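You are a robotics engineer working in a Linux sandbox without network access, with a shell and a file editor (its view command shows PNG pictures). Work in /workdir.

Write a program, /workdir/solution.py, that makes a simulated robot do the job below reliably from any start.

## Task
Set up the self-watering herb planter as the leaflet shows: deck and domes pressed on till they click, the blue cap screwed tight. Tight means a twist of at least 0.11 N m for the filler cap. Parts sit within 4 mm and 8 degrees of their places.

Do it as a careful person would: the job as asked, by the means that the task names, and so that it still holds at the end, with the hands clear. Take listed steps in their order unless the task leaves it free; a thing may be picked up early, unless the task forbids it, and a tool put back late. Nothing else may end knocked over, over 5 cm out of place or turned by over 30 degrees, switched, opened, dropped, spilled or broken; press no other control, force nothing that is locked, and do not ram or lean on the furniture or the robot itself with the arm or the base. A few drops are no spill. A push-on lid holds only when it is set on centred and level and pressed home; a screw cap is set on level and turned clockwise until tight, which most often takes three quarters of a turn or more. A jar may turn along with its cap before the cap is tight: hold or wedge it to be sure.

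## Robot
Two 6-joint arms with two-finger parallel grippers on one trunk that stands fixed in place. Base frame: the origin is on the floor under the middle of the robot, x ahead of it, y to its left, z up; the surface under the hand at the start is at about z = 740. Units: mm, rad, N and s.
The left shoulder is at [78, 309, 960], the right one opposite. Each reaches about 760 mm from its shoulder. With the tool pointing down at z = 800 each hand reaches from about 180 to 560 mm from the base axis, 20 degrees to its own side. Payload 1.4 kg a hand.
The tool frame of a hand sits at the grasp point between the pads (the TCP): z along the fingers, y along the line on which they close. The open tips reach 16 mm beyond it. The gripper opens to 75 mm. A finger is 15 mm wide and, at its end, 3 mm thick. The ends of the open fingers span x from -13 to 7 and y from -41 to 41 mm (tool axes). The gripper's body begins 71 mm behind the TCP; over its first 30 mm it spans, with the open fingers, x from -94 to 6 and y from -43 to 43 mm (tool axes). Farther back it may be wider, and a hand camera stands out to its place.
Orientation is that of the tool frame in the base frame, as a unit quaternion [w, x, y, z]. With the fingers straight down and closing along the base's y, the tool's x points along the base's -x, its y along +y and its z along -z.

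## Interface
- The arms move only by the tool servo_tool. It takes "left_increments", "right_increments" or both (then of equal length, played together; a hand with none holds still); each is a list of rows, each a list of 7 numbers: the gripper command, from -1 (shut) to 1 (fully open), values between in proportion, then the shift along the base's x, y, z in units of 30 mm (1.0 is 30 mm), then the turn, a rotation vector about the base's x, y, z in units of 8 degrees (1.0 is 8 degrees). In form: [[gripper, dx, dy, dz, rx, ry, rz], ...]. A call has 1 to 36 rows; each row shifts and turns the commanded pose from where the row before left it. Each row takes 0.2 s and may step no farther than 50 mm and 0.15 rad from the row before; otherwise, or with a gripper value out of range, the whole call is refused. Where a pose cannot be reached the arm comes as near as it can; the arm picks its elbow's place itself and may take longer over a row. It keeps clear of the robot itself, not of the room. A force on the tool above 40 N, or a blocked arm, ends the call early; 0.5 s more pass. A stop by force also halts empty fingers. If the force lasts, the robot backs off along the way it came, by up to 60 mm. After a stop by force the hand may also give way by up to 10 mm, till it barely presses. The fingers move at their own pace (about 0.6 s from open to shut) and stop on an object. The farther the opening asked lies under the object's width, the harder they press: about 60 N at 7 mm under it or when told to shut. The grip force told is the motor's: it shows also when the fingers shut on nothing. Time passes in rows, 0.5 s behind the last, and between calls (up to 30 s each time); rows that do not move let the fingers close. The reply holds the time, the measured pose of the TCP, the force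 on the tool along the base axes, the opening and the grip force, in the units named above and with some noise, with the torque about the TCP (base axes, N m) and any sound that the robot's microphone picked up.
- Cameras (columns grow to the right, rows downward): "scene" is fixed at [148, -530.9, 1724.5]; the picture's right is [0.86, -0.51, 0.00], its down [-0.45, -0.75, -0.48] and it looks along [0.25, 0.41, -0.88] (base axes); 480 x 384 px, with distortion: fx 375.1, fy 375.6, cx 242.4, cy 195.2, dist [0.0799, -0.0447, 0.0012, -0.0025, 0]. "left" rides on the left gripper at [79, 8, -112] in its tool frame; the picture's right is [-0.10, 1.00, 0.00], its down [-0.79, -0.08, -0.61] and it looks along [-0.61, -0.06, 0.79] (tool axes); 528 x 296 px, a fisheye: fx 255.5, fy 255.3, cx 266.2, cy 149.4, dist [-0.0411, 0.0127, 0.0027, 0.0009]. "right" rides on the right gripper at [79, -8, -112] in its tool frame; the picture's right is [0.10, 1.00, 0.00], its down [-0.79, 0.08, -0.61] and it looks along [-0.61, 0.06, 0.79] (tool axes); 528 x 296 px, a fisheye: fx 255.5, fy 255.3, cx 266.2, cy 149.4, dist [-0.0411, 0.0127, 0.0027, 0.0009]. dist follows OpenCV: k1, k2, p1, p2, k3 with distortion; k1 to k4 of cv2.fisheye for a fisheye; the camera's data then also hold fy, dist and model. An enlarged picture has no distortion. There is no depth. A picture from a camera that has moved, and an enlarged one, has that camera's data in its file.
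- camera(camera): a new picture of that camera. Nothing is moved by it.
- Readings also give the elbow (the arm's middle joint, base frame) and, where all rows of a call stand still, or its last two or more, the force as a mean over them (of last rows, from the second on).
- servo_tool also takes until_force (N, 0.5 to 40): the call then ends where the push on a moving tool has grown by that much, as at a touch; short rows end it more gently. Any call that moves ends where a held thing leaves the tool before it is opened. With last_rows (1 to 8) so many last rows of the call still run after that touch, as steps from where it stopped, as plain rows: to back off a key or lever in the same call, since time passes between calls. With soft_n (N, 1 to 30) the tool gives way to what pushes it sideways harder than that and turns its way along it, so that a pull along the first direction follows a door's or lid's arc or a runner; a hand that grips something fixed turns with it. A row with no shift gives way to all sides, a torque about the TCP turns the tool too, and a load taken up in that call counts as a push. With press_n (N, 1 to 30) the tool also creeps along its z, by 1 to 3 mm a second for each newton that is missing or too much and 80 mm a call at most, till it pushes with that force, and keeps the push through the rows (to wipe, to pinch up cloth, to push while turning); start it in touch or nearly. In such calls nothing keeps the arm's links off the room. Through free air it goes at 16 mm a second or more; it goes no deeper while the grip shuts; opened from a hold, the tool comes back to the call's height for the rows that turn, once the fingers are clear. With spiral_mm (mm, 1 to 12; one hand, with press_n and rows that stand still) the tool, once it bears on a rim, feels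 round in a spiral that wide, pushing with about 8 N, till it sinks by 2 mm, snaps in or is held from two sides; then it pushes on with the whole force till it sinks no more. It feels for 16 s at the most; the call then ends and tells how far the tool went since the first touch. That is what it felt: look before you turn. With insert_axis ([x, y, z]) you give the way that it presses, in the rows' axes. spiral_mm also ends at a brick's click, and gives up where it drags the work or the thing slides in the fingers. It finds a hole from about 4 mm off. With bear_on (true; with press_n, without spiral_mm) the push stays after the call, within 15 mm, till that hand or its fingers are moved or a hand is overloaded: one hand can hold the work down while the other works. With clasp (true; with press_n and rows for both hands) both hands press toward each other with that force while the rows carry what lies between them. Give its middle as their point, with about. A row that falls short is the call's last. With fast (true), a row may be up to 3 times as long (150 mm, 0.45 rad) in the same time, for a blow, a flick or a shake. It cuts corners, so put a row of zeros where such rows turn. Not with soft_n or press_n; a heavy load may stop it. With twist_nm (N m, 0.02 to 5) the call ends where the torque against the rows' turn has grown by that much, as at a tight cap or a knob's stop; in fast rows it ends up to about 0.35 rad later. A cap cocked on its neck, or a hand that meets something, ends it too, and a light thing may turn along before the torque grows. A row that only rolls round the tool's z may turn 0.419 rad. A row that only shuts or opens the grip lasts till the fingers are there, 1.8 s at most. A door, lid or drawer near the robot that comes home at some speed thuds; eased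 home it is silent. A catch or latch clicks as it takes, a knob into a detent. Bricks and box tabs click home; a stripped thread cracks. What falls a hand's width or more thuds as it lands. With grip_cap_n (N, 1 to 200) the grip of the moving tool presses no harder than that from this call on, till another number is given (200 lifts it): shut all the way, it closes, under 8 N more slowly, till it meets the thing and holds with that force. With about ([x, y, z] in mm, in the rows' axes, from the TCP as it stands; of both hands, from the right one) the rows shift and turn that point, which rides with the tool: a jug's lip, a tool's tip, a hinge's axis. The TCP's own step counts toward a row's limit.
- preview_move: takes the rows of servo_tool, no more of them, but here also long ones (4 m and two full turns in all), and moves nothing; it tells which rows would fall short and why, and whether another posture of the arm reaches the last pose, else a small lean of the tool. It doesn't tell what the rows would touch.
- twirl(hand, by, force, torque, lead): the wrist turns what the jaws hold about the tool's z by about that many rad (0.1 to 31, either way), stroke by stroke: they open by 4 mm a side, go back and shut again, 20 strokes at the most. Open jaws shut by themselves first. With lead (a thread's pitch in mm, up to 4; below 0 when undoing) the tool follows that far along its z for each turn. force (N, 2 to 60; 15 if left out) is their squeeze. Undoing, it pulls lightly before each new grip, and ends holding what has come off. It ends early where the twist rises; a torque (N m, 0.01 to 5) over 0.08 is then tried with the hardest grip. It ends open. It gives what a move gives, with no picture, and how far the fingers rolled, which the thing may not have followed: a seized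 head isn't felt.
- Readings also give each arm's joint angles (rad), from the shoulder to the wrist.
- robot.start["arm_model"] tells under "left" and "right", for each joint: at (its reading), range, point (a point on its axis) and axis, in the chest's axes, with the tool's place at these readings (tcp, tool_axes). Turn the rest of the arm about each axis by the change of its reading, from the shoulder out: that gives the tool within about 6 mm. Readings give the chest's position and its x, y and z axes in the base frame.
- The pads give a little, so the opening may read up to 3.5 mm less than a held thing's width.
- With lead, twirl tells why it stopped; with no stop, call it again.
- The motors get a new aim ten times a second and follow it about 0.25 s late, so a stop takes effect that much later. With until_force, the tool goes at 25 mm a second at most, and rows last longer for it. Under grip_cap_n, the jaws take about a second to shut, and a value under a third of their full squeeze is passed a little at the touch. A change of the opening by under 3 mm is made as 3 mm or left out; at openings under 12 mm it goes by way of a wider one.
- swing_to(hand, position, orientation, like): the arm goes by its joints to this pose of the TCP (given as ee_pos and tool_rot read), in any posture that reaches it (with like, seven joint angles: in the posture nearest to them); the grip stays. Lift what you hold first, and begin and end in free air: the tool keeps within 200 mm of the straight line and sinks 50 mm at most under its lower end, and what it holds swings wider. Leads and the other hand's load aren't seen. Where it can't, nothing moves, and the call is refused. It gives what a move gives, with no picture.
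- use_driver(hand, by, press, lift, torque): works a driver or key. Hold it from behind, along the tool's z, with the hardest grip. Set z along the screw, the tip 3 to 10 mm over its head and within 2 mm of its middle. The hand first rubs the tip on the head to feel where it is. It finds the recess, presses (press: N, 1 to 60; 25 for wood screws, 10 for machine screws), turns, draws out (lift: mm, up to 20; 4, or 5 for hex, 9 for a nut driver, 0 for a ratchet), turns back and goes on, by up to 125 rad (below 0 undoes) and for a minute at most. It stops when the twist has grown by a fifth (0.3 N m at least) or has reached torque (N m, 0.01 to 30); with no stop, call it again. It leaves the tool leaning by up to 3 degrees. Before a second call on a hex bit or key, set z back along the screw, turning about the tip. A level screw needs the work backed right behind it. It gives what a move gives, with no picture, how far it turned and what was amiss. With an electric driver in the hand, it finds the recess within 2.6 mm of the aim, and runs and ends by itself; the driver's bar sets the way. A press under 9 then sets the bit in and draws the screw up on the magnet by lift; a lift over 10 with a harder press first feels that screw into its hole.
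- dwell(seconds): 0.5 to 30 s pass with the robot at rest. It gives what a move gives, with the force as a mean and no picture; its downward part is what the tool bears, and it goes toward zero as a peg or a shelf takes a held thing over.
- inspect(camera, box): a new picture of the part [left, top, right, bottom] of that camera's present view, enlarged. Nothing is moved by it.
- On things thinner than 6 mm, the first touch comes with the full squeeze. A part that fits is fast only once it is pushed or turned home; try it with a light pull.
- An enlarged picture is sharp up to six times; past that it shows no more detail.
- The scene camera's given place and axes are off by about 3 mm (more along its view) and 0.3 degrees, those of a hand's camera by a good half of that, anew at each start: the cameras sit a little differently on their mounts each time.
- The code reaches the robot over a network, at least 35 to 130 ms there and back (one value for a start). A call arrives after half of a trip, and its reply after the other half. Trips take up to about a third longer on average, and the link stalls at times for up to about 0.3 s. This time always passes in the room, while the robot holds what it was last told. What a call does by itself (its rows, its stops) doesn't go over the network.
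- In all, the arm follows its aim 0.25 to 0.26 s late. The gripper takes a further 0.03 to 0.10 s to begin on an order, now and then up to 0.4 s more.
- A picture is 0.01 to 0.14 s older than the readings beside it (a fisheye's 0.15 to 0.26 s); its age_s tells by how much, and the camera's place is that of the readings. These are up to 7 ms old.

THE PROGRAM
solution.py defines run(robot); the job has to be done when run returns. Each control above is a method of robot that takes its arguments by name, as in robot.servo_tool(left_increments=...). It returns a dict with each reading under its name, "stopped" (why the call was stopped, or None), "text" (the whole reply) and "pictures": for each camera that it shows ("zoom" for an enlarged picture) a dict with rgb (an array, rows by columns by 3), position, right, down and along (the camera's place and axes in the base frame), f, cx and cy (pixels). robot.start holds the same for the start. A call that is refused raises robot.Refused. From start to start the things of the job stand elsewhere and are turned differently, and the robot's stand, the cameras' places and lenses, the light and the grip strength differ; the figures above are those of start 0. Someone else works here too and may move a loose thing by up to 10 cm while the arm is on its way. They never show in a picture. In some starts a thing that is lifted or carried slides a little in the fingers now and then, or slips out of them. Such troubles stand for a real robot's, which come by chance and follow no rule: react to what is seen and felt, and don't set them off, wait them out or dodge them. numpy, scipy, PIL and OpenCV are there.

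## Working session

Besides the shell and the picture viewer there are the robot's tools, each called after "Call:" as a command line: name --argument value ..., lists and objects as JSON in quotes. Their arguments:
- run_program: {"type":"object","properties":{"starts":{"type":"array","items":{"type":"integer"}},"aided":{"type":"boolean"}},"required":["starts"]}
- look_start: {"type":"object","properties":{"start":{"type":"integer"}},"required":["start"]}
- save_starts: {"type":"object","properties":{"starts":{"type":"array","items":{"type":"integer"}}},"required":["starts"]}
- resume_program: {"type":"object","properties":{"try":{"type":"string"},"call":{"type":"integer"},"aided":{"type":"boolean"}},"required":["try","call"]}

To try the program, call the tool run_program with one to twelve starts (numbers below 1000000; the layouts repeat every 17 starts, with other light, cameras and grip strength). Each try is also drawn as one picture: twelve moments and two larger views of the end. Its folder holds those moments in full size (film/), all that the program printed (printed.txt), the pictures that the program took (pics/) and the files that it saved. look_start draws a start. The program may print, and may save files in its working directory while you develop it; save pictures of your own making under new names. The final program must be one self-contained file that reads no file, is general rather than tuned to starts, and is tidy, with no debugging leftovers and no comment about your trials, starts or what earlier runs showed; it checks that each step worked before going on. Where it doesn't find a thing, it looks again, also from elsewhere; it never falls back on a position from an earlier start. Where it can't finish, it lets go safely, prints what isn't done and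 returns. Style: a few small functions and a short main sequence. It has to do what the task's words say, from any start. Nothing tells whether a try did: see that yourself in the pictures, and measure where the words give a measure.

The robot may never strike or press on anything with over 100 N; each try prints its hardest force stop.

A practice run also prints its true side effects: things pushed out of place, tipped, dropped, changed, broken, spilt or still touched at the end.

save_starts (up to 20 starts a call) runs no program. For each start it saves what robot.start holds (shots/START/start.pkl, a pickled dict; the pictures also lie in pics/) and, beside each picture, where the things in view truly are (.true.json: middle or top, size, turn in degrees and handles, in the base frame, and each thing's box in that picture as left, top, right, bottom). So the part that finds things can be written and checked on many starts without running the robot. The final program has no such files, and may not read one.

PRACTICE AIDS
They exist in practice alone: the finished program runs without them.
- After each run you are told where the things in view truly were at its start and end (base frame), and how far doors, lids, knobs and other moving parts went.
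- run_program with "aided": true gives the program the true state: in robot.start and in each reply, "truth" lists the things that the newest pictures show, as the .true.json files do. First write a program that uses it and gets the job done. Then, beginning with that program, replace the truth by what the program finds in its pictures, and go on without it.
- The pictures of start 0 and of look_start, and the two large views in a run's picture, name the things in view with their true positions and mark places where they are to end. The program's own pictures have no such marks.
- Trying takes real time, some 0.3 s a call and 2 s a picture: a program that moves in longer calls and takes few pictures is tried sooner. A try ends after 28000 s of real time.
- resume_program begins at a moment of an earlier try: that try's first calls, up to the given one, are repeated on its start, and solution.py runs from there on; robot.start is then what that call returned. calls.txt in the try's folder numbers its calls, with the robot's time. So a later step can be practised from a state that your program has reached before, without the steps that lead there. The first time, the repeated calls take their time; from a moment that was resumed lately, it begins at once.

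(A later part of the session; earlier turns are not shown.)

```bash
cd /workdir && cat src/e_find.py src/f_parts.py src/g_plan.py
```

```text
# ---------------------------------------------------------------- finding

FINGERTIPS = Shape([Solid(piece.points * (1, side, 1) + (0, side * OPEN / 2, 0), "finger")
                    for piece in FINGER_PIECES[:2] for side in (1, -1)])
FINGER_BIAS = np.array([0.0, 0.0, -2.0])
ANYWHERE = (40, 40, 40, 0.12, 0.12, 0.2)
# The colour that each of the large things shows from above, and at what height.
OBLONGS = {"trough": ("trough", 40), "deck": ("deck", DECK_TOP), "planter": ("deck", TOP)}


def on_level(view, camera, pixels, height):
    """Where the lines of sight through pixels meet a level plane."""
    ways = rays(view.lens, pixels) @ camera[:3, :3].T
    return camera[:3, 3] + ways * ((height - camera[2, 3]) / np.minimum(ways[:, 2], -1e-3))[:, None]


def in_workspace(points):
    return (points[..., 0] > 170) & (points[..., 0] < 860) & (np.abs(points[..., 1] - 70) < 680)


def patches(view, colour, least):
    """The pixels of each patch of that colour, largest first."""
    mask = cv2.morphologyEx((view.mask(colour) > 0.5).astype(np.uint8), cv2.MORPH_OPEN, np.ones((2, 2), np.uint8))
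    _, labels, stats, _ = cv2.connectedComponentsWithStats(mask)
    order = 1 + np.argsort(-stats[1:, cv2.CC_STAT_AREA])[:20]
    return [np.argwhere(labels == k)[:, ::-1] for k in order if stats[k, cv2.CC_STAT_AREA] >= least]


def best_fit(views, shape, guesses, doubt, hiders, span=10.0, slide=0.0):
    """The best of the fits that begin at several poses, each also slid onto the shape's colour."""
    fits = []
    for guess in guesses:
        starts = [guess] + ([slide_onto(views[0], shape, guess, hiders, slide)] if slide else [])
        fits += [fit_shape(views, shape, start, doubt, hiders, span, guess) for start in starts]
    return max(fits, key=lambda fit: fit[1], default=(np.eye(4), 0.0, None))


def oblong_guesses(view, camera, kind):
    """Poses that a trough or a deck may have, going by the patches of its colour."""
    guesses, (colour, height) = [], OBLONGS[kind]
    for pixels in patches(view, colour, 1500)[:3]:
        points = on_level(view, camera, pixels[::5], TABLE + height)
        middle, size, angle = cv2.minAreaRect(points[:, :2].astype(np.float32))
        if in_workspace(points).mean() > 0.95 and 170 < max(size) < 420 and 70 < min(size) < 230:
            yaw = rad(angle) + (size[0] < size[1]) * np.pi / 2
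            spare = max(300 - max(size), 0) / 2
            guesses += [pose((*middle, TABLE), yaw=yaw) @ pose((shift, 0, 0), yaw=end)
                        for shift in ((-spare, spare) if spare > 15 else (0,)) for end in (0, np.pi)]
    return guesses


def calibrate(arms, sightings, places):
    """Fits the arms' errors, the cameras' mounts and the places of trough and deck to their sightings."""
    kinds = sorted(places)
    spread = np.tile([0.04] * 6 + [0.8] * 3 + [0.004] * 3 + [3, 0.015, 0.015], len(arms))
    by, joints, kind, seen, whitening = zip(*sightings)
    by, kind = [arms.index(arm) for arm in by], [kinds.index(name) for name in kind]

    def unpack(values):
        errors = values[:len(spread)].reshape(len(arms), -1)
        return (errors[:, :6], np.array([arm.seen_mount @ nudge(e[6:12]) for arm, e in zip(arms, errors)]),
                np.array([arm.base @ nudge(np.r_[0, 0, e[12:], 0]) for arm, e in zip(arms, errors)]),
                np.array([pose((x, y, TABLE), yaw=yaw) for x, y, yaw in values[len(spread):].reshape(-1, 3)]))

    def misses(values):
        offsets, mounts, bases, spots = unpack(values)
        off = inv(chain(bases[by], joints + offsets[by])[-1] @ mounts[by] @ seen) @ spots[kind]
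        off = np.einsum("nij,nj->ni", whitening, np.c_[off[:, :3, 3], turn_vector(off[:, :3, :3])])
        return np.r_[values[:len(spread)] / spread, off.ravel()]

    flat = np.ravel([(*places[name][:2, 3], yaw_of(places[name])) for name in kinds])
    found = least_squares(misses, np.r_[0 * spread, flat], x_scale="jac", loss="soft_l1", f_scale=3, max_nfev=25)
    *errors, spots = unpack(found.x)
    for arm, error in zip(arms, zip(*errors)):
        arm.offsets, arm.mount, arm.true_base = error
    trace("calibrated", found.fun[len(spread):].reshape(-1, 6), found.x[:len(spread)])  # DEV
    return dict(zip(kinds, spots))


HALF_TURN = pose(yaw=np.pi)


def own_fingers(mount, opening):
    """The gripper's solids in the axes of its camera."""
    return gripper_pieces(inv(mount), opening)


def find_mount(views, mount):
    """The camera's pose on the tool, from where the open fingers are seen."""
    fits = [fit_shape([view], FINGERTIPS, inv(mount), (3, 3, 3, 0.003, 0.003, 0.003))[0] for view in views]
    shift = np.median([(mount @ fit)[:3, 3] for fit in fits], axis=0)
    return pose(FINGER_BIAS - shift) @ mount


def sight_oblong(view, camera, hiders, kind, known):
    """Fits trough or deck in a picture; also tells how much better it fits this way round than the other."""
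    shape, fit = SHAPES[kind], (None, 0.0, None)
    if known is not None:
        fit = best_fit([view], shape, [inv(camera) @ known], ANYWHERE, hiders, 16, 50)
    if fit[1] < 0.75:
        guesses = [inv(camera) @ guess for guess in oblong_guesses(view, camera, kind)]
        fit = max(fit, best_fit([view], shape, guesses, ANYWHERE, hiders, 20), key=lambda fit: fit[1])
    if fit[1] < 0.5 or len(edge_points(view, shape, fit[0], hiders)[0]) < 70:
        return None
    fits = [fit_shape([view], shape, fit[0] @ end, ANYWHERE, hiders, 4) for end in (np.eye(4), HALF_TURN)]
    fits.sort(key=lambda fit: -fit[1])
    return (*fits[0], fits[0][1] - fits[1][1]) if fits[0][1] > 0.68 else None


def find_oblongs(arms, looks):
    """Poses of trough and deck from looks (arm, joint readings, view); calibrates the arms on the way."""
    places, votes, sightings = {}, {"trough": 0.0, "deck": 0.0}, []
    for arm in arms:
        arm.mount = arm.seen_mount
    for arm, joints, view in looks:
        camera, count = arm.forward(joints + arm.offsets) @ arm.mount, len(sightings)
        for kind in votes:
            known = places[kind] @ (HALF_TURN if votes[kind] < 0 else np.eye(4)) if kind in places else None
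            found = sight_oblong(view, camera, own_fingers(arm.mount, OPEN), kind, known)
            trace("sight", kind, found and found[1], found and found[3])  # DEV
            if found:
                seen, _, covariance, lead = found
                if places.setdefault(kind, camera @ seen)[:3, 0] @ (camera @ seen)[:3, 0] < 0:
                    seen, lead = seen @ HALF_TURN, -lead
                votes[kind] += lead
                noise = covariance + np.diag(np.square([1.0, 1.0, 1.0, 0.005, 0.005, 0.005]))
                sightings.append((arm, joints, kind, seen, np.linalg.cholesky(inv(noise)).T))
        if len(sightings) > count:
            places = calibrate(arms, sightings, places)
    return {kind: place @ HALF_TURN if votes[kind] < 0 else place for kind, place in places.items()}


CELL = 4.0
GRID = np.stack(np.meshgrid(np.arange(180, 880, CELL), np.arange(-560, 760, CELL), indexing="ij"), -1)
RACK_Z = 8.0
# What stands out of each part: from height, to height, least and greatest radius.
BULK = {"wick": (0, 40, 5, 5), "float": (0, 17, 9, 9), "cup": (0, 43, 19, 25), "pellet": (0, 47, 16, 16),
        "dome": (0, 43, 23, 24), "cap": (0, 17, 17, 18), **{name: (32, 52, 4, 18) for name in MARKERS}}
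FLAT_BULK = (0, 9, 4, 21)


def at_height(places, height):
    return np.concatenate([places, (np.zeros(places.shape[:-1]) + TABLE + height)[..., None]], -1)


def lying_poses(kind, count):
    """A part on its side, turned in so many ways, with its bulk over the origin."""
    middle = 34 if kind in MARKERS else np.mean(BULK[kind][:2])
    lying = pose((0, middle, SHAPES[kind].points[:, 1].max()), turn([np.pi / 2, 0, 0]))
    return spin(2, np.arange(count) * 2 * np.pi / count) @ lying


def seen_at(view, image, points):
    """A mask's values at points in the room; nothing where they are out of sight."""
    local = apply(inv(view.camera), points)
    pixels = project(view.lens, local)
    inside = (local[..., 2] > 10) & (pixels > 0).all(-1) & (pixels < view.size - 1).all(-1)
    return sample(image * view.clear, pixels) * inside


def table_top(views):
    """Which cells lie on the table."""
    wood = sum(seen_at(view, view.mask("wood"), at_height(GRID, 0)) for view in views) > 1.5
    _, labels, stats, _ = cv2.connectedComponentsWithStats(wood.astype(np.uint8))
    cells = np.argwhere(labels == 1 + stats[1:, cv2.CC_STAT_AREA].argmax())[:, ::-1].astype(np.int32)
    return cv2.fillConvexPoly(np.zeros(wood.shape, np.uint8), cv2.convexHull(cells), 1) > 0


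def evidence(view, kind, bulk, floor=0.0):
    """For each cell of the table how much the view speaks for or against a part of that bulk on the floor there."""
    low, high, least, most = bulk
    middles, mask, wood = at_height(GRID, floor + (low + high) / 2), view.mask(kind), view.mask("wood")
    distance = norm(middles - view.camera[:3, 3], axis=-1)
    score = -seen_at(view, cv2.erode(wood, np.ones((5, 5))), middles)
    hit = seen_at(view, mask, middles) > 0.3
    away = (middles[hit] - view.camera[:3, 3]) * (1, 1, 0)
    away /= norm(away, axis=1)[:, None] + 1e-9
    ways = np.stack([away, -away, np.cross(away, UP), np.cross(UP, away)])
    rises = np.array([1, -1, 0, 0])[:, None, None] * UP * (high - low) / 2
    inner = seen_at(view, mask, middles[hit] + 0.65 * (rises + least * ways)).mean(0)
    around = middles[hit] + 1.1 * rises + (most + 2 + 3 * distance[hit, None] / view.lens["f"]) * ways
    score[hit] = (inner * (1 - seen_at(view, mask, around).mean(0))) ** 2
    score[hit] *= 0.3 + 0.7 * seen_at(view, wood, around).max(0)
    return score * np.minimum(350 / distance, 1) ** 2


def peaks(score, apart, least=0.15):
    """The best cells of a score, each with its score, that lie apart."""
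    score, found = cv2.GaussianBlur(score.astype(np.float32), (0, 0), 0.7), []
    while score.max() > least and len(found) < 8:
        place = GRID[np.unravel_index(score.argmax(), score.shape)]
        found.append((place, score.max()))
        score[norm(GRID - place, axis=-1) < apart] = 0
    return found


def find_leaflet(views):
    """The pose of the middle of the leaflet's lower edge; its y axis points to the back."""
    points = at_height(GRID, 4)
    white = sum(seen_at(view, view.mask("deck"), points) for view in views)
    wood = sum(seen_at(view, view.mask("wood"), points) for view in views)
    paper = ((white - 3 * wood) / (white + 3 * wood + 0.5)).astype(np.float32)
    offsets = CELL * np.moveaxis(np.mgrid[-62:63, -62:63], 0, -1)
    found = []
    for yaw in rad(np.arange(-125, -54, 2.5)):
        x, y = np.moveaxis(offsets @ turn(UP * yaw)[:2, :2], -1, 0)
        pattern = 2.0 * ((np.abs(x) < 210) & (y > 0) & (y < 20)) - ((np.abs(x) < 235) & (np.abs(y) < 20))
        score = cv2.filter2D(paper, -1, pattern / np.abs(pattern).sum(), borderType=cv2.BORDER_CONSTANT)
        found.append((score.max(), yaw, *GRID[np.unravel_index(score.argmax(), score.shape)]))
    score, yaw, x, y = max(found)
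    trace("leaflet", score)  # DEV
    return pose((x, y, TABLE), yaw=yaw)


def find_holder(views):
    """The pose of the wooden wick holder, going by its row of three holes."""
    points, yaws, score = at_height(GRID, 15), rad(np.arange(66, 115, 6)), 0
    cells = np.moveaxis(np.indices(GRID.shape[:2])[::-1], 0, -1)
    steps = np.arange(-2, 3)[:, None, None] * 23 / CELL * np.c_[np.sin(yaws), np.cos(yaws)]
    for view in views:
        light = seen_at(view, view.tones[..., 2], points)
        woody = cv2.blur(seen_at(view, view.mask("wood"), points), (7, 7)) > 0.45
        holes = np.minimum(cv2.morphologyEx(light, cv2.MORPH_BLACKHAT, np.ones((5, 5))), 0.8) * woody
        row = sample(cv2.dilate(holes, np.ones((2, 2))), cells + steps[:, :, None, None])
        score += np.maximum(row[::2].min(0) - row[1::2].max(0), 0) ** 2
    k, *cell = np.unravel_index(score.argmax(), score.shape)
    trace("say", "holder", GRID[tuple(cell)], score.max())  # DEV
    return pose((*GRID[tuple(cell)], TABLE), yaw=yaws[k])


# ---------------------------------------------------------------- keeping clear

class Thing:
    """Something at a pose on another thing, in a hand (on an arm) or in the room (on nothing)."""

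    def __init__(self, kind, local, on=None, mouth=0.0, fall=0.0):
        self.kind, self.local, self.on, self.mouth, self.fall = kind, local, on, mouth, fall
        self.fitted, self.grasp = False, None

    @property
    def place(self):
        return self.local if self.on is None else self.on.place @ self.local

    @place.setter
    def place(self, frame):
        self.local = frame if self.on is None else inv(self.on.place) @ frame

    @property
    def root(self):
        """The lowest of the things that this one rests on."""
        return self.on.root if isinstance(self.on, Thing) else self

    @property
    def lying(self):
        return self.place[2, 2] < 0.9

    @property
    def aimed_at(self):
        """Where the fingers go for it; one that lies is aimed at higher, and the rest is felt."""
        return raised(self.place, 5.0 * self.lying)

    def hand_to(self, other):
        frame, self.on = self.place, other
        self.place = frame


def post(top, radius, x=0.0, y=0.0):
    return x, y, top, 0, 0, radius, 0


def crate(top, a, b, x=0.0, y=0.0, slope=0.0):
    return x, y, top, a, b, 0, slope


# Each thing as upright blocks that the hand has to keep off.
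BLOCKS = {
    "room": [crate(0, 2000, 2000), crate(120, 166, 600), crate(600, 100, 80)],
    "leaflet": [crate(140, 212, 72, 0, 72, 1.88)],
    "holder": [crate(17, 76, 25)],
    "rack": [crate(RACK_Z, 45, 22), crate(RACK_Z + 14, 11, 8)],
    "trough": [crate(RIM, 150, 1.5, 0, 58.5), crate(RIM, 150, 1.5, 0, -58.5), crate(RIM, 1.5, 60, 148.5),
               crate(RIM, 1.5, 60, -148.5), crate(FLOOR, 150, 60), post(28, 14, *FLOAT_XY),
               *(post(20, 9.5, x, CUP_Y) for x in CUP_X)],
    "deck": [crate(DECK_TOP, 150, 60), crate(34, 35, 4, *FIN_XY), post(24, 13, *NECK_XY),
             *(crate(26, 10.4, 6.9, x, SLOT_Y) for x in CUP_X)],
    "wick": [post(40, 5)], "float": [post(17, 9), post(82, 3)], "cup": [post(31, 25), post(43, 20)],
    "pellet": [post(47, 16)], "dome": [post(45, 24)], "cap": [post(17, 18)],
    **{name: [crate(44, 18, 2.5)] for name in MARKERS},
}


def blocks_of(things):
    rows = []
    for thing in things:
        frame, blocks = thing.place, BLOCKS[thing.kind]
        if thing.lying:
            frame = pose(frame[:3, 3], yaw=np.arctan2(frame[1, 2], frame[0, 2]))
            points = apply(inv(frame) @ thing.place, SHAPES[thing.kind].points)
            low, high = points.min(0), points.max(0)
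            blocks = [crate(high[2], *(high - low)[:2] / 2, *(high + low)[:2] / 2)]
        rows += [(*apply(frame, block[:3]), yaw_of(frame), *block[3:]) for block in blocks]
    return np.array(rows, np.float32)


def clearances(points, blocks):
    """Distances from points to each block; below zero inside it."""
    def joined(p, q):
        return np.sqrt(np.maximum(p, 0) ** 2 + np.maximum(q, 0) ** 2) + np.minimum(np.maximum(p, q), 0)

    x, y, z, yaw, a, b, radius, slope = blocks.T
    dx, dy, dz = (points[..., k, None].astype(np.float32) - middle for k, middle in enumerate((x, y, z)))
    along, across = dx * np.cos(yaw) + dy * np.sin(yaw), dy * np.cos(yaw) - dx * np.sin(yaw)
    side = joined(np.abs(along) - a, np.abs(across) - b) - radius
    return joined(side, (dz - slope * np.clip(across, -b, b)) / np.hypot(1, slope))


@cache
def hand_balls(opening):
    """The hand as balls (x, y, z, radius) in the tool's axes."""
    balls = [(86, -9, -121, 13), (86, 9, -121, 13), (55, 0, -130, 6), (25, 0, -135, 6)]
    balls += [(-44, 0, z, 40) for z in (-140, -190, -240)]
    balls += [(x, y, z, 6) for x in np.linspace(-88, 0, 6) for y in np.linspace(-44, 44, 6) for z in (-68, -100)
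              if z > -70 or abs(y) > 40 or x in (0, -88)]
    heights, backs, thicknesses = np.array(FINGER[::-1]).T
    for z in np.linspace(16, -62, 11):
        back, thick = np.interp(z, heights, backs), np.interp(z, heights, thicknesses)
        section = [(x, thick) for x in np.linspace(back, 6.5, int(2.8 - back / 11))] + [(back, 0), (6.5, 0)]
        balls += [(x, side * (opening / 2 + y), z, 0) for x, y in section for side in (1, -1)]
    balls = np.array(balls, float)
    balls[:, 3] += 0.03 * norm(balls[:, :3] - (0, 0, 16), axis=1)
    return balls


def part_balls(kind, local=np.eye(4)):
    points = SHAPES[kind].points[::len(SHAPES[kind].points) // 40 + 1]
    if kind == "deck":
        points = np.array([(x, y, 0) for x in np.linspace(-150, 150, 21) for y in np.linspace(-60, 60, 9)])
    return np.c_[apply(local, points), np.zeros(len(points))]


def room_for(frames, balls, blocks):
    """For each pose of a set of balls their least distance to each block that is near."""
    points = balls[:, :3] @ np.swapaxes(frames[..., :3, :3], -1, -2) + frames[..., None, :3, 3]
    reach = norm(balls[:, :3], axis=1).max() + 40
    near = clearances(frames[..., :3, 3].reshape(-1, 3), blocks).min(0) < reach
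    return (clearances(points, blocks[near | (np.arange(len(blocks)) == 0)]) - balls[:, 3, None].astype(np.float32)).min(-2)


def way_to(arm, goal, balls, blocks):
    """Joint angles, and speeds for them, of a way to a pose that stays well clear of all blocks."""
    def legs(tool):
        rise = max(TABLE + 135 - apply(tool, balls[:, :3])[:, 2].min(), 0)
        outward = (tool[:3, 3] - arm.base[:3, 3]) * (1, 1, 0)
        shifts = [UP * height + outward / norm(outward) * reach for height in (0, rise / 2, rise, rise + 50)
                  for reach in (0, -40, 40, -80, -130, 90)]
        found = [(norm(shift), arm.line(pose(shift) @ tool, start=tool)) for shift in shifts]
        return [(length, leg) for length, leg in found if np.isfinite(leg).all() and leg[-1, 2] > min(leg[0, 2], 0.9) - 0.01]

    start, last = arm.joints, arm.solve(goal)
    if np.isnan(last).any():
        raise OutOfReach(f"the {arm.side} arm does not reach")
    outs, ins = legs(arm.place) or [(0, start[None])], legs(goal)
    best = (-np.inf,)
    for _, out, back in sorted(((a + b, out, back) for a, out in outs for b, back in ins), key=lambda way: way[0])[:250]:
        middle = np.linspace(out[-1], back[-1], int(np.abs(out[-1] - back[-1]).max() / 0.07) + 2)
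        path = np.vstack([start, out[1::2], middle, back[-2::-2], last])
        tools = arm.forward(path)
        room = room_for(tools, balls, blocks).min(-1)
        gone = np.r_[0, np.cumsum(norm(np.diff(tools[:, :3, 3], axis=0), axis=1))]
        wanted = np.minimum(np.minimum(room[0] + 0.2 * gone, room[-1] + 0.2 * (gone[-1] - gone)), 28)
        spare = min((room - 0.85 * wanted).min(), 0)
        best = max(best, (spare, path, np.clip(room * 1.2, 14, 40)), key=lambda way: way[0])
        if spare == 0:
            break
    trace("way", best[0])  # DEV
    return best[1], best[2]


# ---------------------------------------------------------------- choosing grasps

LIFT = 18.0
TILTS = (-45, -30, -15, 0, 10, 20, 28, 35, 41, 47, 52, 57, 62)
SIDE_TILTS = (-110, -90, -70, -55, 75, 90, 110)
# Where the fingers may take a part: x, y, height of their tips, heading, and the part's width there.
HANDLES = {
    "wick": [(0, 0, 21, 0, 10), (0, 0, 29, 0, 10)], "float": [(0, 0, 56, 0, 6)], "cup": [(0, 0, 34.5, 0, 40)],
    "pellet": [(0, 0, 31, 0, 32), (0, 0, 38, 0, 32)], "dome": [(0, 0, 16, 0, 48), (0, 0, 26, 0, 48)],
    "cap": [(0, 0, 4.5, 0, 35), (0, 0, 8, 0, 35)], "button": [(0, 0, 0, 0, 0)],
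    "deck": [(CUP_X[1], SLOT_Y, 15, 90, 20.8), (*FIN_XY, 16, -90, 70), (*FIN_XY, 16, 0, 8), (*FIN_XY, 16, 180, 8)],
    **{name: [(0, 0, 26, 90, 36)] for name in MARKERS},
}


class Grasp:
    """The pose of an arm's tool in the axes of the part that it takes."""

    def __init__(self, arm, kind, handle, tilt):
        x, y, height, heading, self.width = handle
        self.arm, slant = arm, np.sin(tilt)
        self.short = height > HANDLES[kind][0][2] + 3
        self.blind = kind == "deck" and heading % 180 == 0
        tips = tool_pose((x, y, height + (6.75 - 5 * abs(slant)) * abs(slant)), rad(heading), tilt)
        self.hold = tips @ pose((0.5 - 5 * slant, 0, np.interp(abs(tilt), (1.1, 1.55), (-16, -11))))

    @property
    def tilt(self):
        return np.arctan2(-self.hold[2, 0], -self.hold[2, 2])

    def backed(self, tools, share=1.0):
        """Where the hand waits and looks before it goes to the tool poses; steeply above them where room is short."""
        back, up = (5, 35) if self.short else (40, 20)
        return raised(tools @ pose((0, 0, -back * share)), up * share)

    def strain(self, places, mouth, spare, blocks):
        """What speaks against the grasp with the part at each of the places: reach, slant, things in the way."""
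        tools = places @ self.hold
        stages = np.array([raised(tools, mouth + LIFT), tools, *(self.backed(raised(tools, mouth), u) for u in (0.5, 1))])
        joints = self.arm.solve(stages)
        limits = np.minimum(joints - LOW, HIGH - joints).min(0)
        bend = joints[..., 2].min(0) - 0.24
        cost = 1.5 * (1 + tools[:, 2, 2]) + 4 * tools[:, 2, 1] ** 2 + 0.3 * self.short + 2 * np.maximum(1.05 - bend, 0) ** 2
        cost += 15 * (np.maximum(0.22 - limits, 0) ** 2).sum(1) + joints[1, :, 4:] ** 2 @ (0.2, 0.03)
        fine = (bend > 0.3) & (limits > 0.04).all(1) & (tools[:, 2, 2] < -0.3)
        if fine.any():
            room = room_for(stages[1:, fine], hand_balls(min(self.width + spare, OPEN)), blocks).min(0)
            cost[fine] += (np.maximum(1 - room / 14, 0) ** 2).sum(1) + 4 * np.maximum(2 - room, 0).sum(1)
        return np.where(fine, cost, np.inf)


def all_grasps(arms, kind, tilts=TILTS):
    return [Grasp(arm, kind, handle, rad(tilt)) for arm in arms for handle in HANDLES[kind] for tilt in tilts]


def spins(kind):
    """The turns about its own axis that make no difference to a part."""
    return spin(2, rad(np.arange(0, 360, 360 if kind == "deck" else 180 if kind in MARKERS else 10)))


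def best_turns(grasps, spot, blocks, taking):
    """For each grasp the least strain at a spot, and the turn of the part that has it."""
    turns = spins(spot.kind)
    costs = np.array([grasp.strain(spot.aimed_at @ turns, spot.mouth, 20 if taking else 8, blocks) for grasp in grasps])
    return costs.min(1), turns[costs.argmin(1)]


def cheapest_start(costs, goals):
    """The cost of the cheapest series of moves from the first spot to one of the next few, and where it goes first.

    Costs holds the strain of each grasp at each spot."""
    moves = (costs[:, None] + costs).min(2) + 1.0
    to_go = np.full(len(costs), np.inf)
    to_go[1:goals + 1] = 0
    for _ in range(3):
        to_go[1:] = np.minimum(to_go, (moves + to_go).min(1))[1:]
    return (moves[0] + to_go).min(), (moves[0] + to_go).argmin()


def next_move(arms, thing, goals, rests, blocks, shun):
    """The first of the cheapest series of moves that brings a part to one of the goals, by way of rests if need be.

    Gives the grasp and the spot to go to; both the part's and the spot's axes are turned to suit the grasp.
    Shun is what speaks against going on with the grasp that holds the part now."""
    grasps = all_grasps(arms, thing.kind, TILTS + SIDE_TILTS * bool(thing.lying and not thing.grasp))
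    if thing.grasp:
        thing.grasp.hold = inv(thing.local)
        grasps.insert(0, thing.grasp)
        options = [(np.r_[0, np.full(len(grasps) - 1, np.inf)], [np.eye(4)])]
    else:
        options = [best_turns(grasps, thing, blocks, True)]
    steepest = 0.6 if thing.kind in ("wick", "float") else 0.85
    unfit = np.array([np.inf if grasp.blind else 100 * max(grasp.tilt - steepest, 0) ** 2 for grasp in grasps])
    unfit[0] += shun
    for goal in goals:
        costs, turns = best_turns(grasps, goal, blocks, False)
        options.append((costs + unfit * bool(goal.mouth), turns))
    least = options[0][0].min() + min(option[0].min() for option in options[1:])
    spots, upright = [thing, *goals], [rest for rest in rests if not rest.lying]
    for more, enough in (([], least + 2.2), (upright, 11), ([rest for rest in rests if rest.lying], 0)):
        spots += more
        options += [best_turns(grasps, spot, blocks, True) for spot in more]
        cost, k = cheapest_start(np.array([option[0] for option in options]), len(goals))
        if cost <= enough:
            break
    trace("plan", thing.kind, cost, k)  # DEV
    if cost > 40:
        raise Trouble(f"there is no way to bring the {thing.kind} to its place")
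    chosen = (options[0][0] + options[k][0]).argmin()
    for n in (0, k):
        spots[n].local = spots[n].local @ options[n][1][chosen]
    return grasps[chosen], spots[k]
```

```bash
cd /workdir && cat src/h_bench.py src/z_main.py
```

```text
# ---------------------------------------------------------------- the bench

COUNTS = {"wick": 3, "float": 1, "cup": 3, "pellet": 3, "dome": 3, "cap": 1, **dict.fromkeys(MARKERS, 1)}
# Places to look from and to wait at, as Arm.around takes them.
LOOKOUTS = ((30, 240, 990, 0, -5), (35, 340, 980, 0, 10), (35, 440, 900, 0, 0), (28, 510, 910, 45, 25),
            (48, 510, 915, -45, 30), (40, 430, 900, -15, 42), (60, 430, 920, -65, 5), (10, 420, 900, 60, 10),
            (5, 500, 930, -45, 25), (-5, 490, 920, 0, 22), (-25, 490, 930, 15, 20), (-35, 400, 930, 0, 10),
            (-5, 330, 930, 0, 0), (-10, 230, 980, 0, -5), (-45, 260, 980, 0, -5))
PARKED = (-35, 290, 1000)
# How far a thing may lie from where it is thought to be: shifts and turns.
LOOSELY, ROUGHLY, NEARLY = (12, 12, 12, 0.2, 0.2, 0.2), (15, 15, 6, 0.03, 0.03, 0.2), (4, 4, 3, 0.015, 0.015, 0.05)


class Bench:
    """The arms and all that is known of the table."""

    def __init__(self, robot):
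        self.robot, self.sounds = robot, []
        self.arms = [Arm(robot, side, self.sounds) for side in HANDS]
        self.things, self.table = [Thing("room", pose((0, 0, TABLE)))], None
        self.trough = self.deck = self.wood = self.active = self.deck_home = None
        self.chance = np.random.default_rng(0)

    def loose(self, kind):
        return [thing for thing in self.things if thing.kind == kind and not thing.fitted]

    def fitted(self, kind):
        return [thing for thing in self.things if thing.kind == kind and thing.fitted]

    def blocks(self, *but):
        return blocks_of([thing for thing in self.things if not thing.grasp and thing not in but])

    def balls(self, arm):
        return np.vstack([hand_balls(round(max(arm.opening, arm.opening_asked)))]
                         + [part_balls(thing.kind, thing.local) for thing in self.things if thing.on is arm])

    def shape_of(self, thing):
        return "planter" if thing is self.trough and self.deck.on is thing else thing.kind

    def travel(self, arm, goal):
        """Takes a hand through free air to a pose; the other one first gets out of the way."""
        if self.active not in (arm, None):
            self.park(self.active)
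        self.active = arm
        for _ in range(3):
            if arm.follow(*way_to(arm, goal, self.balls(arm), self.blocks())):
                return
        raise OutOfReach(f"the {arm.side} arm was stopped on its way")

    def park(self, arm):
        self.travel(arm, arm.around(*PARKED))
        self.active = None

    def look(self, arm, at=None):
        """A picture from a hand's camera, enlarged around some points if any are given."""
        if at is None:
            view = View(self.robot.camera(camera=arm.side)["pictures"][arm.side], self.wood)
            self.wood = view.wood
        else:
            pixels = project(arm.lens, apply(inv(arm.camera), at))
            half = np.clip(np.ptp(pixels, axis=0).max() / 2 + 14, 45, 140)
            size = np.array(arm.lens["rgb"].shape[1::-1])
            middle = np.clip((pixels.min(0) + pixels.max(0)) / 2, half, size - half)
            box = np.r_[middle - half, middle + half].round().astype(int).tolist()
            view = View(self.robot.inspect(camera=arm.side, box=box)["pictures"]["zoom"], self.wood, True)
        view.camera, view.hiders = arm.camera, own_fingers(arm.mount, arm.opening)
        return view

    def look_at(self, arm, thing, *more):
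        """A picture that is enlarged around a part and some more points, unless the part is large."""
        shape = SHAPES[thing.kind]
        return self.look(arm, np.vstack([apply(thing.place, shape.points), *more]) if shape.radius < 100 else None)

    def look_round(self, scatter, near=None):
        """Yields arms with their views of the table from many places, never twice from quite the same."""
        if near is not None:
            yield self.active, self.look(self.active)
        for arm in sorted(self.arms, key=lambda arm: arm is not self.active):
            arm.opening_asked = OPEN * (not arm.holding)
            goals = [arm.around(*(lookout + scatter * self.chance.uniform((-8, -25, 0, -15, -5), (8, 0, 40, 15, 8))))
                     for lookout in LOOKOUTS]
            if near is not None:
                goals.sort(key=lambda goal: norm(apply(goal, (-40, 0, 150)) - near))
            for goal in goals:
                if np.isfinite(arm.solve(goal)).all() and room_for(goal[None], self.balls(arm), self.blocks()).min() > 18:
                    self.travel(arm, goal)
                    yield arm, self.look(arm)

    def sight(self, views, thing, doubt, span=10.0, slide=0.0, least=0.5, guesses=()):
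        """Corrects a thing's pose by pictures from one place, also starting from guesses; tells whether it was there."""
        camera, name = views[0].camera, self.shape_of(thing)
        hiders = views[0].hiders + [
            (solid, inv(camera) @ other.place) for other in self.things
            if other.kind in SHAPES and other is not thing and not (name == "planter" and other is self.deck)
            and norm(other.place[:3, 3] - thing.place[:3, 3]) < SHAPES[other.kind].radius + SHAPES[name].radius + 110
            for solid in SHAPES[other.kind].covers]
        if thing.lying:
            doubt = np.repeat([max(doubt[:3]), max(doubt[3:])], 3)
        seen, share, _ = best_fit(views, SHAPES[name], inv(camera) @ [thing.place, *guesses], doubt, hiders, span, slide)
        trace("sighted", views, name, inv(camera) @ thing.place, seen, share, hiders, doubt, span, slide)  # DEV
        if share > least:
            thing.place = camera @ seen
        return share > least

    def survey(self):
        """Finds all that is on the table, and on the way learns how far the arms' readings are off."""
        looks, places = [], {}
        for arm in self.arms:
            self.park(arm)
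        for attempt in range(3):
            for arm, view in self.look_round(attempt):
                looks.append((arm, arm.reading - arm.slack, view))
                trace("view", arm.side, arm.reading, arm.slack, arm.seen_mount, view.lens)  # DEV
            for arm in self.arms:
                arm.seen_mount = find_mount([view for by, _, view in looks if by is arm], arm.seen_mount)
            places = find_oblongs(self.arms, looks)
            for arm, joints, view in looks:
                view.camera = arm.forward(joints + arm.offsets) @ arm.mount
            if len(places) == 2 and (self.take_stock([view for _, _, view in looks], places) or attempt):
                return
        raise Trouble("trough or deck is nowhere to be seen")

    def take_stock(self, views, places):
        """Lists the things that the views show; tells whether all parts are among them."""
        self.trough, self.deck = Thing("trough", places["trough"]), Thing("deck", places["deck"])
        self.deck_home, self.table = places["deck"], table_top(views)
        self.things[1:] = [self.trough, self.deck, Thing("leaflet", find_leaflet(views))]
        room = clearances(at_height(GRID, 1), self.blocks(self.things[0])).min(-1) * self.table
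        self.things.append(Thing("holder", find_holder(views)))
        found = [(score, kind, place) for kind, bulk in BULK.items() for place, score in peaks(
            sum(evidence(view, kind, bulk) for view in views) * (room > max(bulk[2] - 3, 3)), 2 * bulk[3] + 8)]
        for score, kind, place in sorted(found, key=lambda item: -item[0]):
            taken = any(norm(thing.place[:2, 3] - place) < BULK[thing.kind][2] + BULK[kind][2]
                        for thing in self.things if thing.kind in BULK)
            if not taken and len(self.loose(kind)) < COUNTS[kind]:
                self.things.append(Thing(kind, pose((*place, TABLE))))
                trace("stock", kind, place, score)  # DEV
        markers = [thing for thing in self.things if thing.kind in MARKERS]
        row = min([(0, -1)] + [a.place[:2, 3] - b.place[:2, 3] for a in markers for b in markers], key=lambda way: way[1])
        for marker in markers:
            marker.place, marker.mouth = pose(marker.place[:3, 3] + UP * RACK_Z, yaw=np.arctan2(row[1], row[0])), 14.0
            self.things.append(Thing("rack", pose(-RACK_Z * UP), marker))
        return all(len(self.loose(kind)) == count for kind, count in COUNTS.items())

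    def floors(self):
        """How high above the table a part would lie in each cell."""
        floors = np.zeros(GRID.shape[:2])
        for thing, top in ((self.trough, FLOOR), (self.deck, DECK_TOP)):
            inside = (np.abs(apply(inv(thing.place), at_height(GRID, 0))[..., :2]) < (150, 60)).all(-1)
            floors[inside] = thing.place[2, 3] + top - TABLE
        return floors

    def find(self, thing, near=None):
        """Looks for a thing that is not where it was thought to be: from here, then from all round."""
        trace("say", "find", thing.kind, thing.place[:3, 3])  # DEV
        for arm, view in self.look_round(1, thing.place[:3, 3] if near is None else near):
            if self.discover_oblong(view, thing) if thing.kind in OBLONGS else self.discover(arm, view, thing):
                trace("say", "found", thing.kind, thing.place[:3, 3], np.degrees(lean(thing.place, np.eye(4))))  # DEV
                return
        raise Trouble(f"the {thing.kind} is nowhere to be seen")

    def discover_oblong(self, view, thing):
        found = sight_oblong(view, view.camera, view.hiders, self.shape_of(thing), thing.place)
        if found:
            place = view.camera @ found[0]
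            thing.place = place if place[:3, 0] @ thing.place[:3, 0] > 0 else place @ HALF_TURN
        return found

    def discover(self, arm, view, thing):
        """Looks closely at a part's last place and at likely spots of a view; tells whether it stands or lies at one."""
        kind, floors = thing.kind, self.floors()
        others = [other.place[:3, 3] for other in self.things if other.kind == kind and other is not thing]
        score = evidence(view, kind, FLAT_BULK if kind in MARKERS else BULK[kind], floors)
        if kind == "wick":
            score = np.maximum(score, evidence(view, kind, FLAT_BULK, floors))
        for other in others:
            score[norm(GRID - other[:2], axis=-1) < BULK[kind][3] + 10] = 0
        spots = [pose((*place, TABLE + floors[(GRID == place).all(-1)][0]))
                 for place, _ in peaks(score * self.table, 25, 0.06)[:3]]
        tries = [(thing.local, thing.on, thing.mouth, [])] + [(at, None, 0.0, at @ lying_poses(kind, 24)) for at in spots]
        for thing.local, thing.on, thing.mouth, guesses in tries:
            points = np.vstack([apply(guess, SHAPES[kind].points) for guess in (thing.place, *guesses)])
            if (view.shows(apply(inv(view.camera), points)).mean() > 0.9
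                    and self.sight([self.look(arm, points)], thing, LOOSELY, 6, 14, 0.7, guesses)
                    and all(norm(other - thing.place[:3, 3]) > 12 for other in others)):
                return True
        thing.local, thing.on, thing.mouth, _ = tries[0]
        return False


# ---------------------------------------------------------------- the job

def fit(bench, kind, position, mouth, on=None, fall=0.0):
    """Brings the nearest loose part of a kind to a position on the trough, or on another part."""
    goal = Thing(kind, pose(position), on or bench.trough, mouth, fall)
    if not bench.loose(kind):
        bench.things.append(Thing(kind, pose((0, 0, TABLE))))
        bench.find(bench.things[-1], goal.place[:3, 3])
    thing = min(bench.loose(kind), key=lambda part: norm(offset(goal, part)))
    bring(bench, thing, [goal])
    thing.fitted = True
    return thing


def click_on(bench, kind, position, mouth, on, forces):
    """Sets a part on and presses it till it clicks; sets it on anew if it will not."""
    for _ in range(3):
        bench.sounds.clear()
        thing = fit(bench, kind, position, mouth, on)
        if snapped(bench) or press(bench, thing, DECK_TOP if kind == "deck" else SHAPES[kind].height, forces):
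            return
        thing.fitted = False
    raise Trouble(f"the {kind} would not click")


def clear_behind(bench):
    """Brings forward the parts that the growing planter would put out of reach."""
    planter = [Thing("deck", pose((0, 0, DECK_Z)), bench.trough)]
    for kind, height in (("cup", TOP - 28), ("pellet", TOP - 23), ("dome", TOP + 3), ("cap", None)):
        planter += [Thing(kind, pose((x, CUP_Y, height)), bench.trough) for x in CUP_X if height]
        for thing in bench.loose(kind):
            grasps, blocks = all_grasps(bench.arms, kind), bench.blocks(thing)
            now, later = (best_turns(grasps, thing, both, True)[0].min()
                          for both in (blocks, np.vstack([blocks, blocks_of(planter)])))
            trace("behind", kind, now, later)  # DEV
            if later > now + 4:
                spots = table_spots(bench, thing, thing.place[:3, 3] * (0.7, 1, 1), 40)
                bring(bench, thing, [Thing(kind, spot) for spot in spots
                                     if min(norm((spot - big.place)[:2, 3]) for big in (bench.deck, bench.trough)) > 235])


def set_wicks(bench):
    for x in CUP_X:
        fit(bench, "wick", (x, CUP_Y, FLOOR), 14)


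def set_float(bench):
    fit(bench, "float", (*FLOAT_XY, FLOOR), 22)


def set_deck(bench):
    clear_behind(bench)
    click_on(bench, "deck", (0, 0, DECK_Z), 22, bench.trough, (20, 26, 32))


def set_cups(bench):
    for x in CUP_X:
        fit(bench, "cup", (x, CUP_Y, TOP - 28), 28)


def set_pellets(bench):
    for cup in bench.fitted("cup"):
        fit(bench, "pellet", (0, 0, 16), 27, cup, 11)


def set_domes(bench):
    for cup in bench.fitted("cup"):
        click_on(bench, "dome", (0, 0, 31), 21, cup, (20, 24, 28))


def set_markers(bench):
    rack = np.mean([thing.place[:3, 3] for thing in bench.loose("rack") or [bench.trough]], axis=0)
    for kind, x in sorted(zip(MARKERS, CUP_X), key=lambda slot: -norm(apply(bench.trough.place, (slot[1], 0, 0)) - rack)):
        fit(bench, kind, (x, SLOT_Y, TOP), 14)


def set_cap(bench):
    cap = None
    for _ in range(4):
        if cap is None or cap.on is None or norm(cap.local[:2, 3] - NECK_XY) > 9:
            cap = fit(bench, "cap", (*NECK_XY, TOP + 6.5), 5.5)
            cap.mouth = 0.0
        cap.fitted = tighten(bench, cap)
        if cap.fitted:
            return
    raise Trouble("the cap would not get tight")


def clear_off(bench):
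    """Sets down on the table what a hand still holds, and takes the hands away."""
    for thing in bench.things:
        if thing.grasp:
            places = [bench.deck_home] if thing is bench.deck else table_spots(bench, thing, thing.place[:3, 3], 12)
            sides = [] if thing is bench.deck else lying_poses(thing.kind, 6)
            bring(bench, thing, [Thing(thing.kind, place @ side) for place in places for side in (np.eye(4), *sides)])
    if bench.active:
        bench.park(bench.active)


STEPS = {"finding the parts": Bench.survey, "wicks": set_wicks, "float": set_float, "deck": set_deck, "cups": set_cups,
         "pellets": set_pellets, "domes": set_domes, "markers": set_markers, "cap": set_cap}


def run(robot):
    bench, to_do = Bench(robot), list(STEPS)
    bench, to_do = resumed(robot, bench, to_do)  # DEV
    try:
        while to_do:
            snap(bench, to_do)  # DEV
            guarded(STEPS[to_do[0]], bench)  # DEV
            if 0: STEPS[to_do[0]](bench)
            to_do.pop(0)
    except Trouble as trouble:
        print(f"Not done: {', '.join(to_do)} ({trouble}).")
    with suppress(Trouble):
        clear_off(bench)
    dump()  # DEV
```

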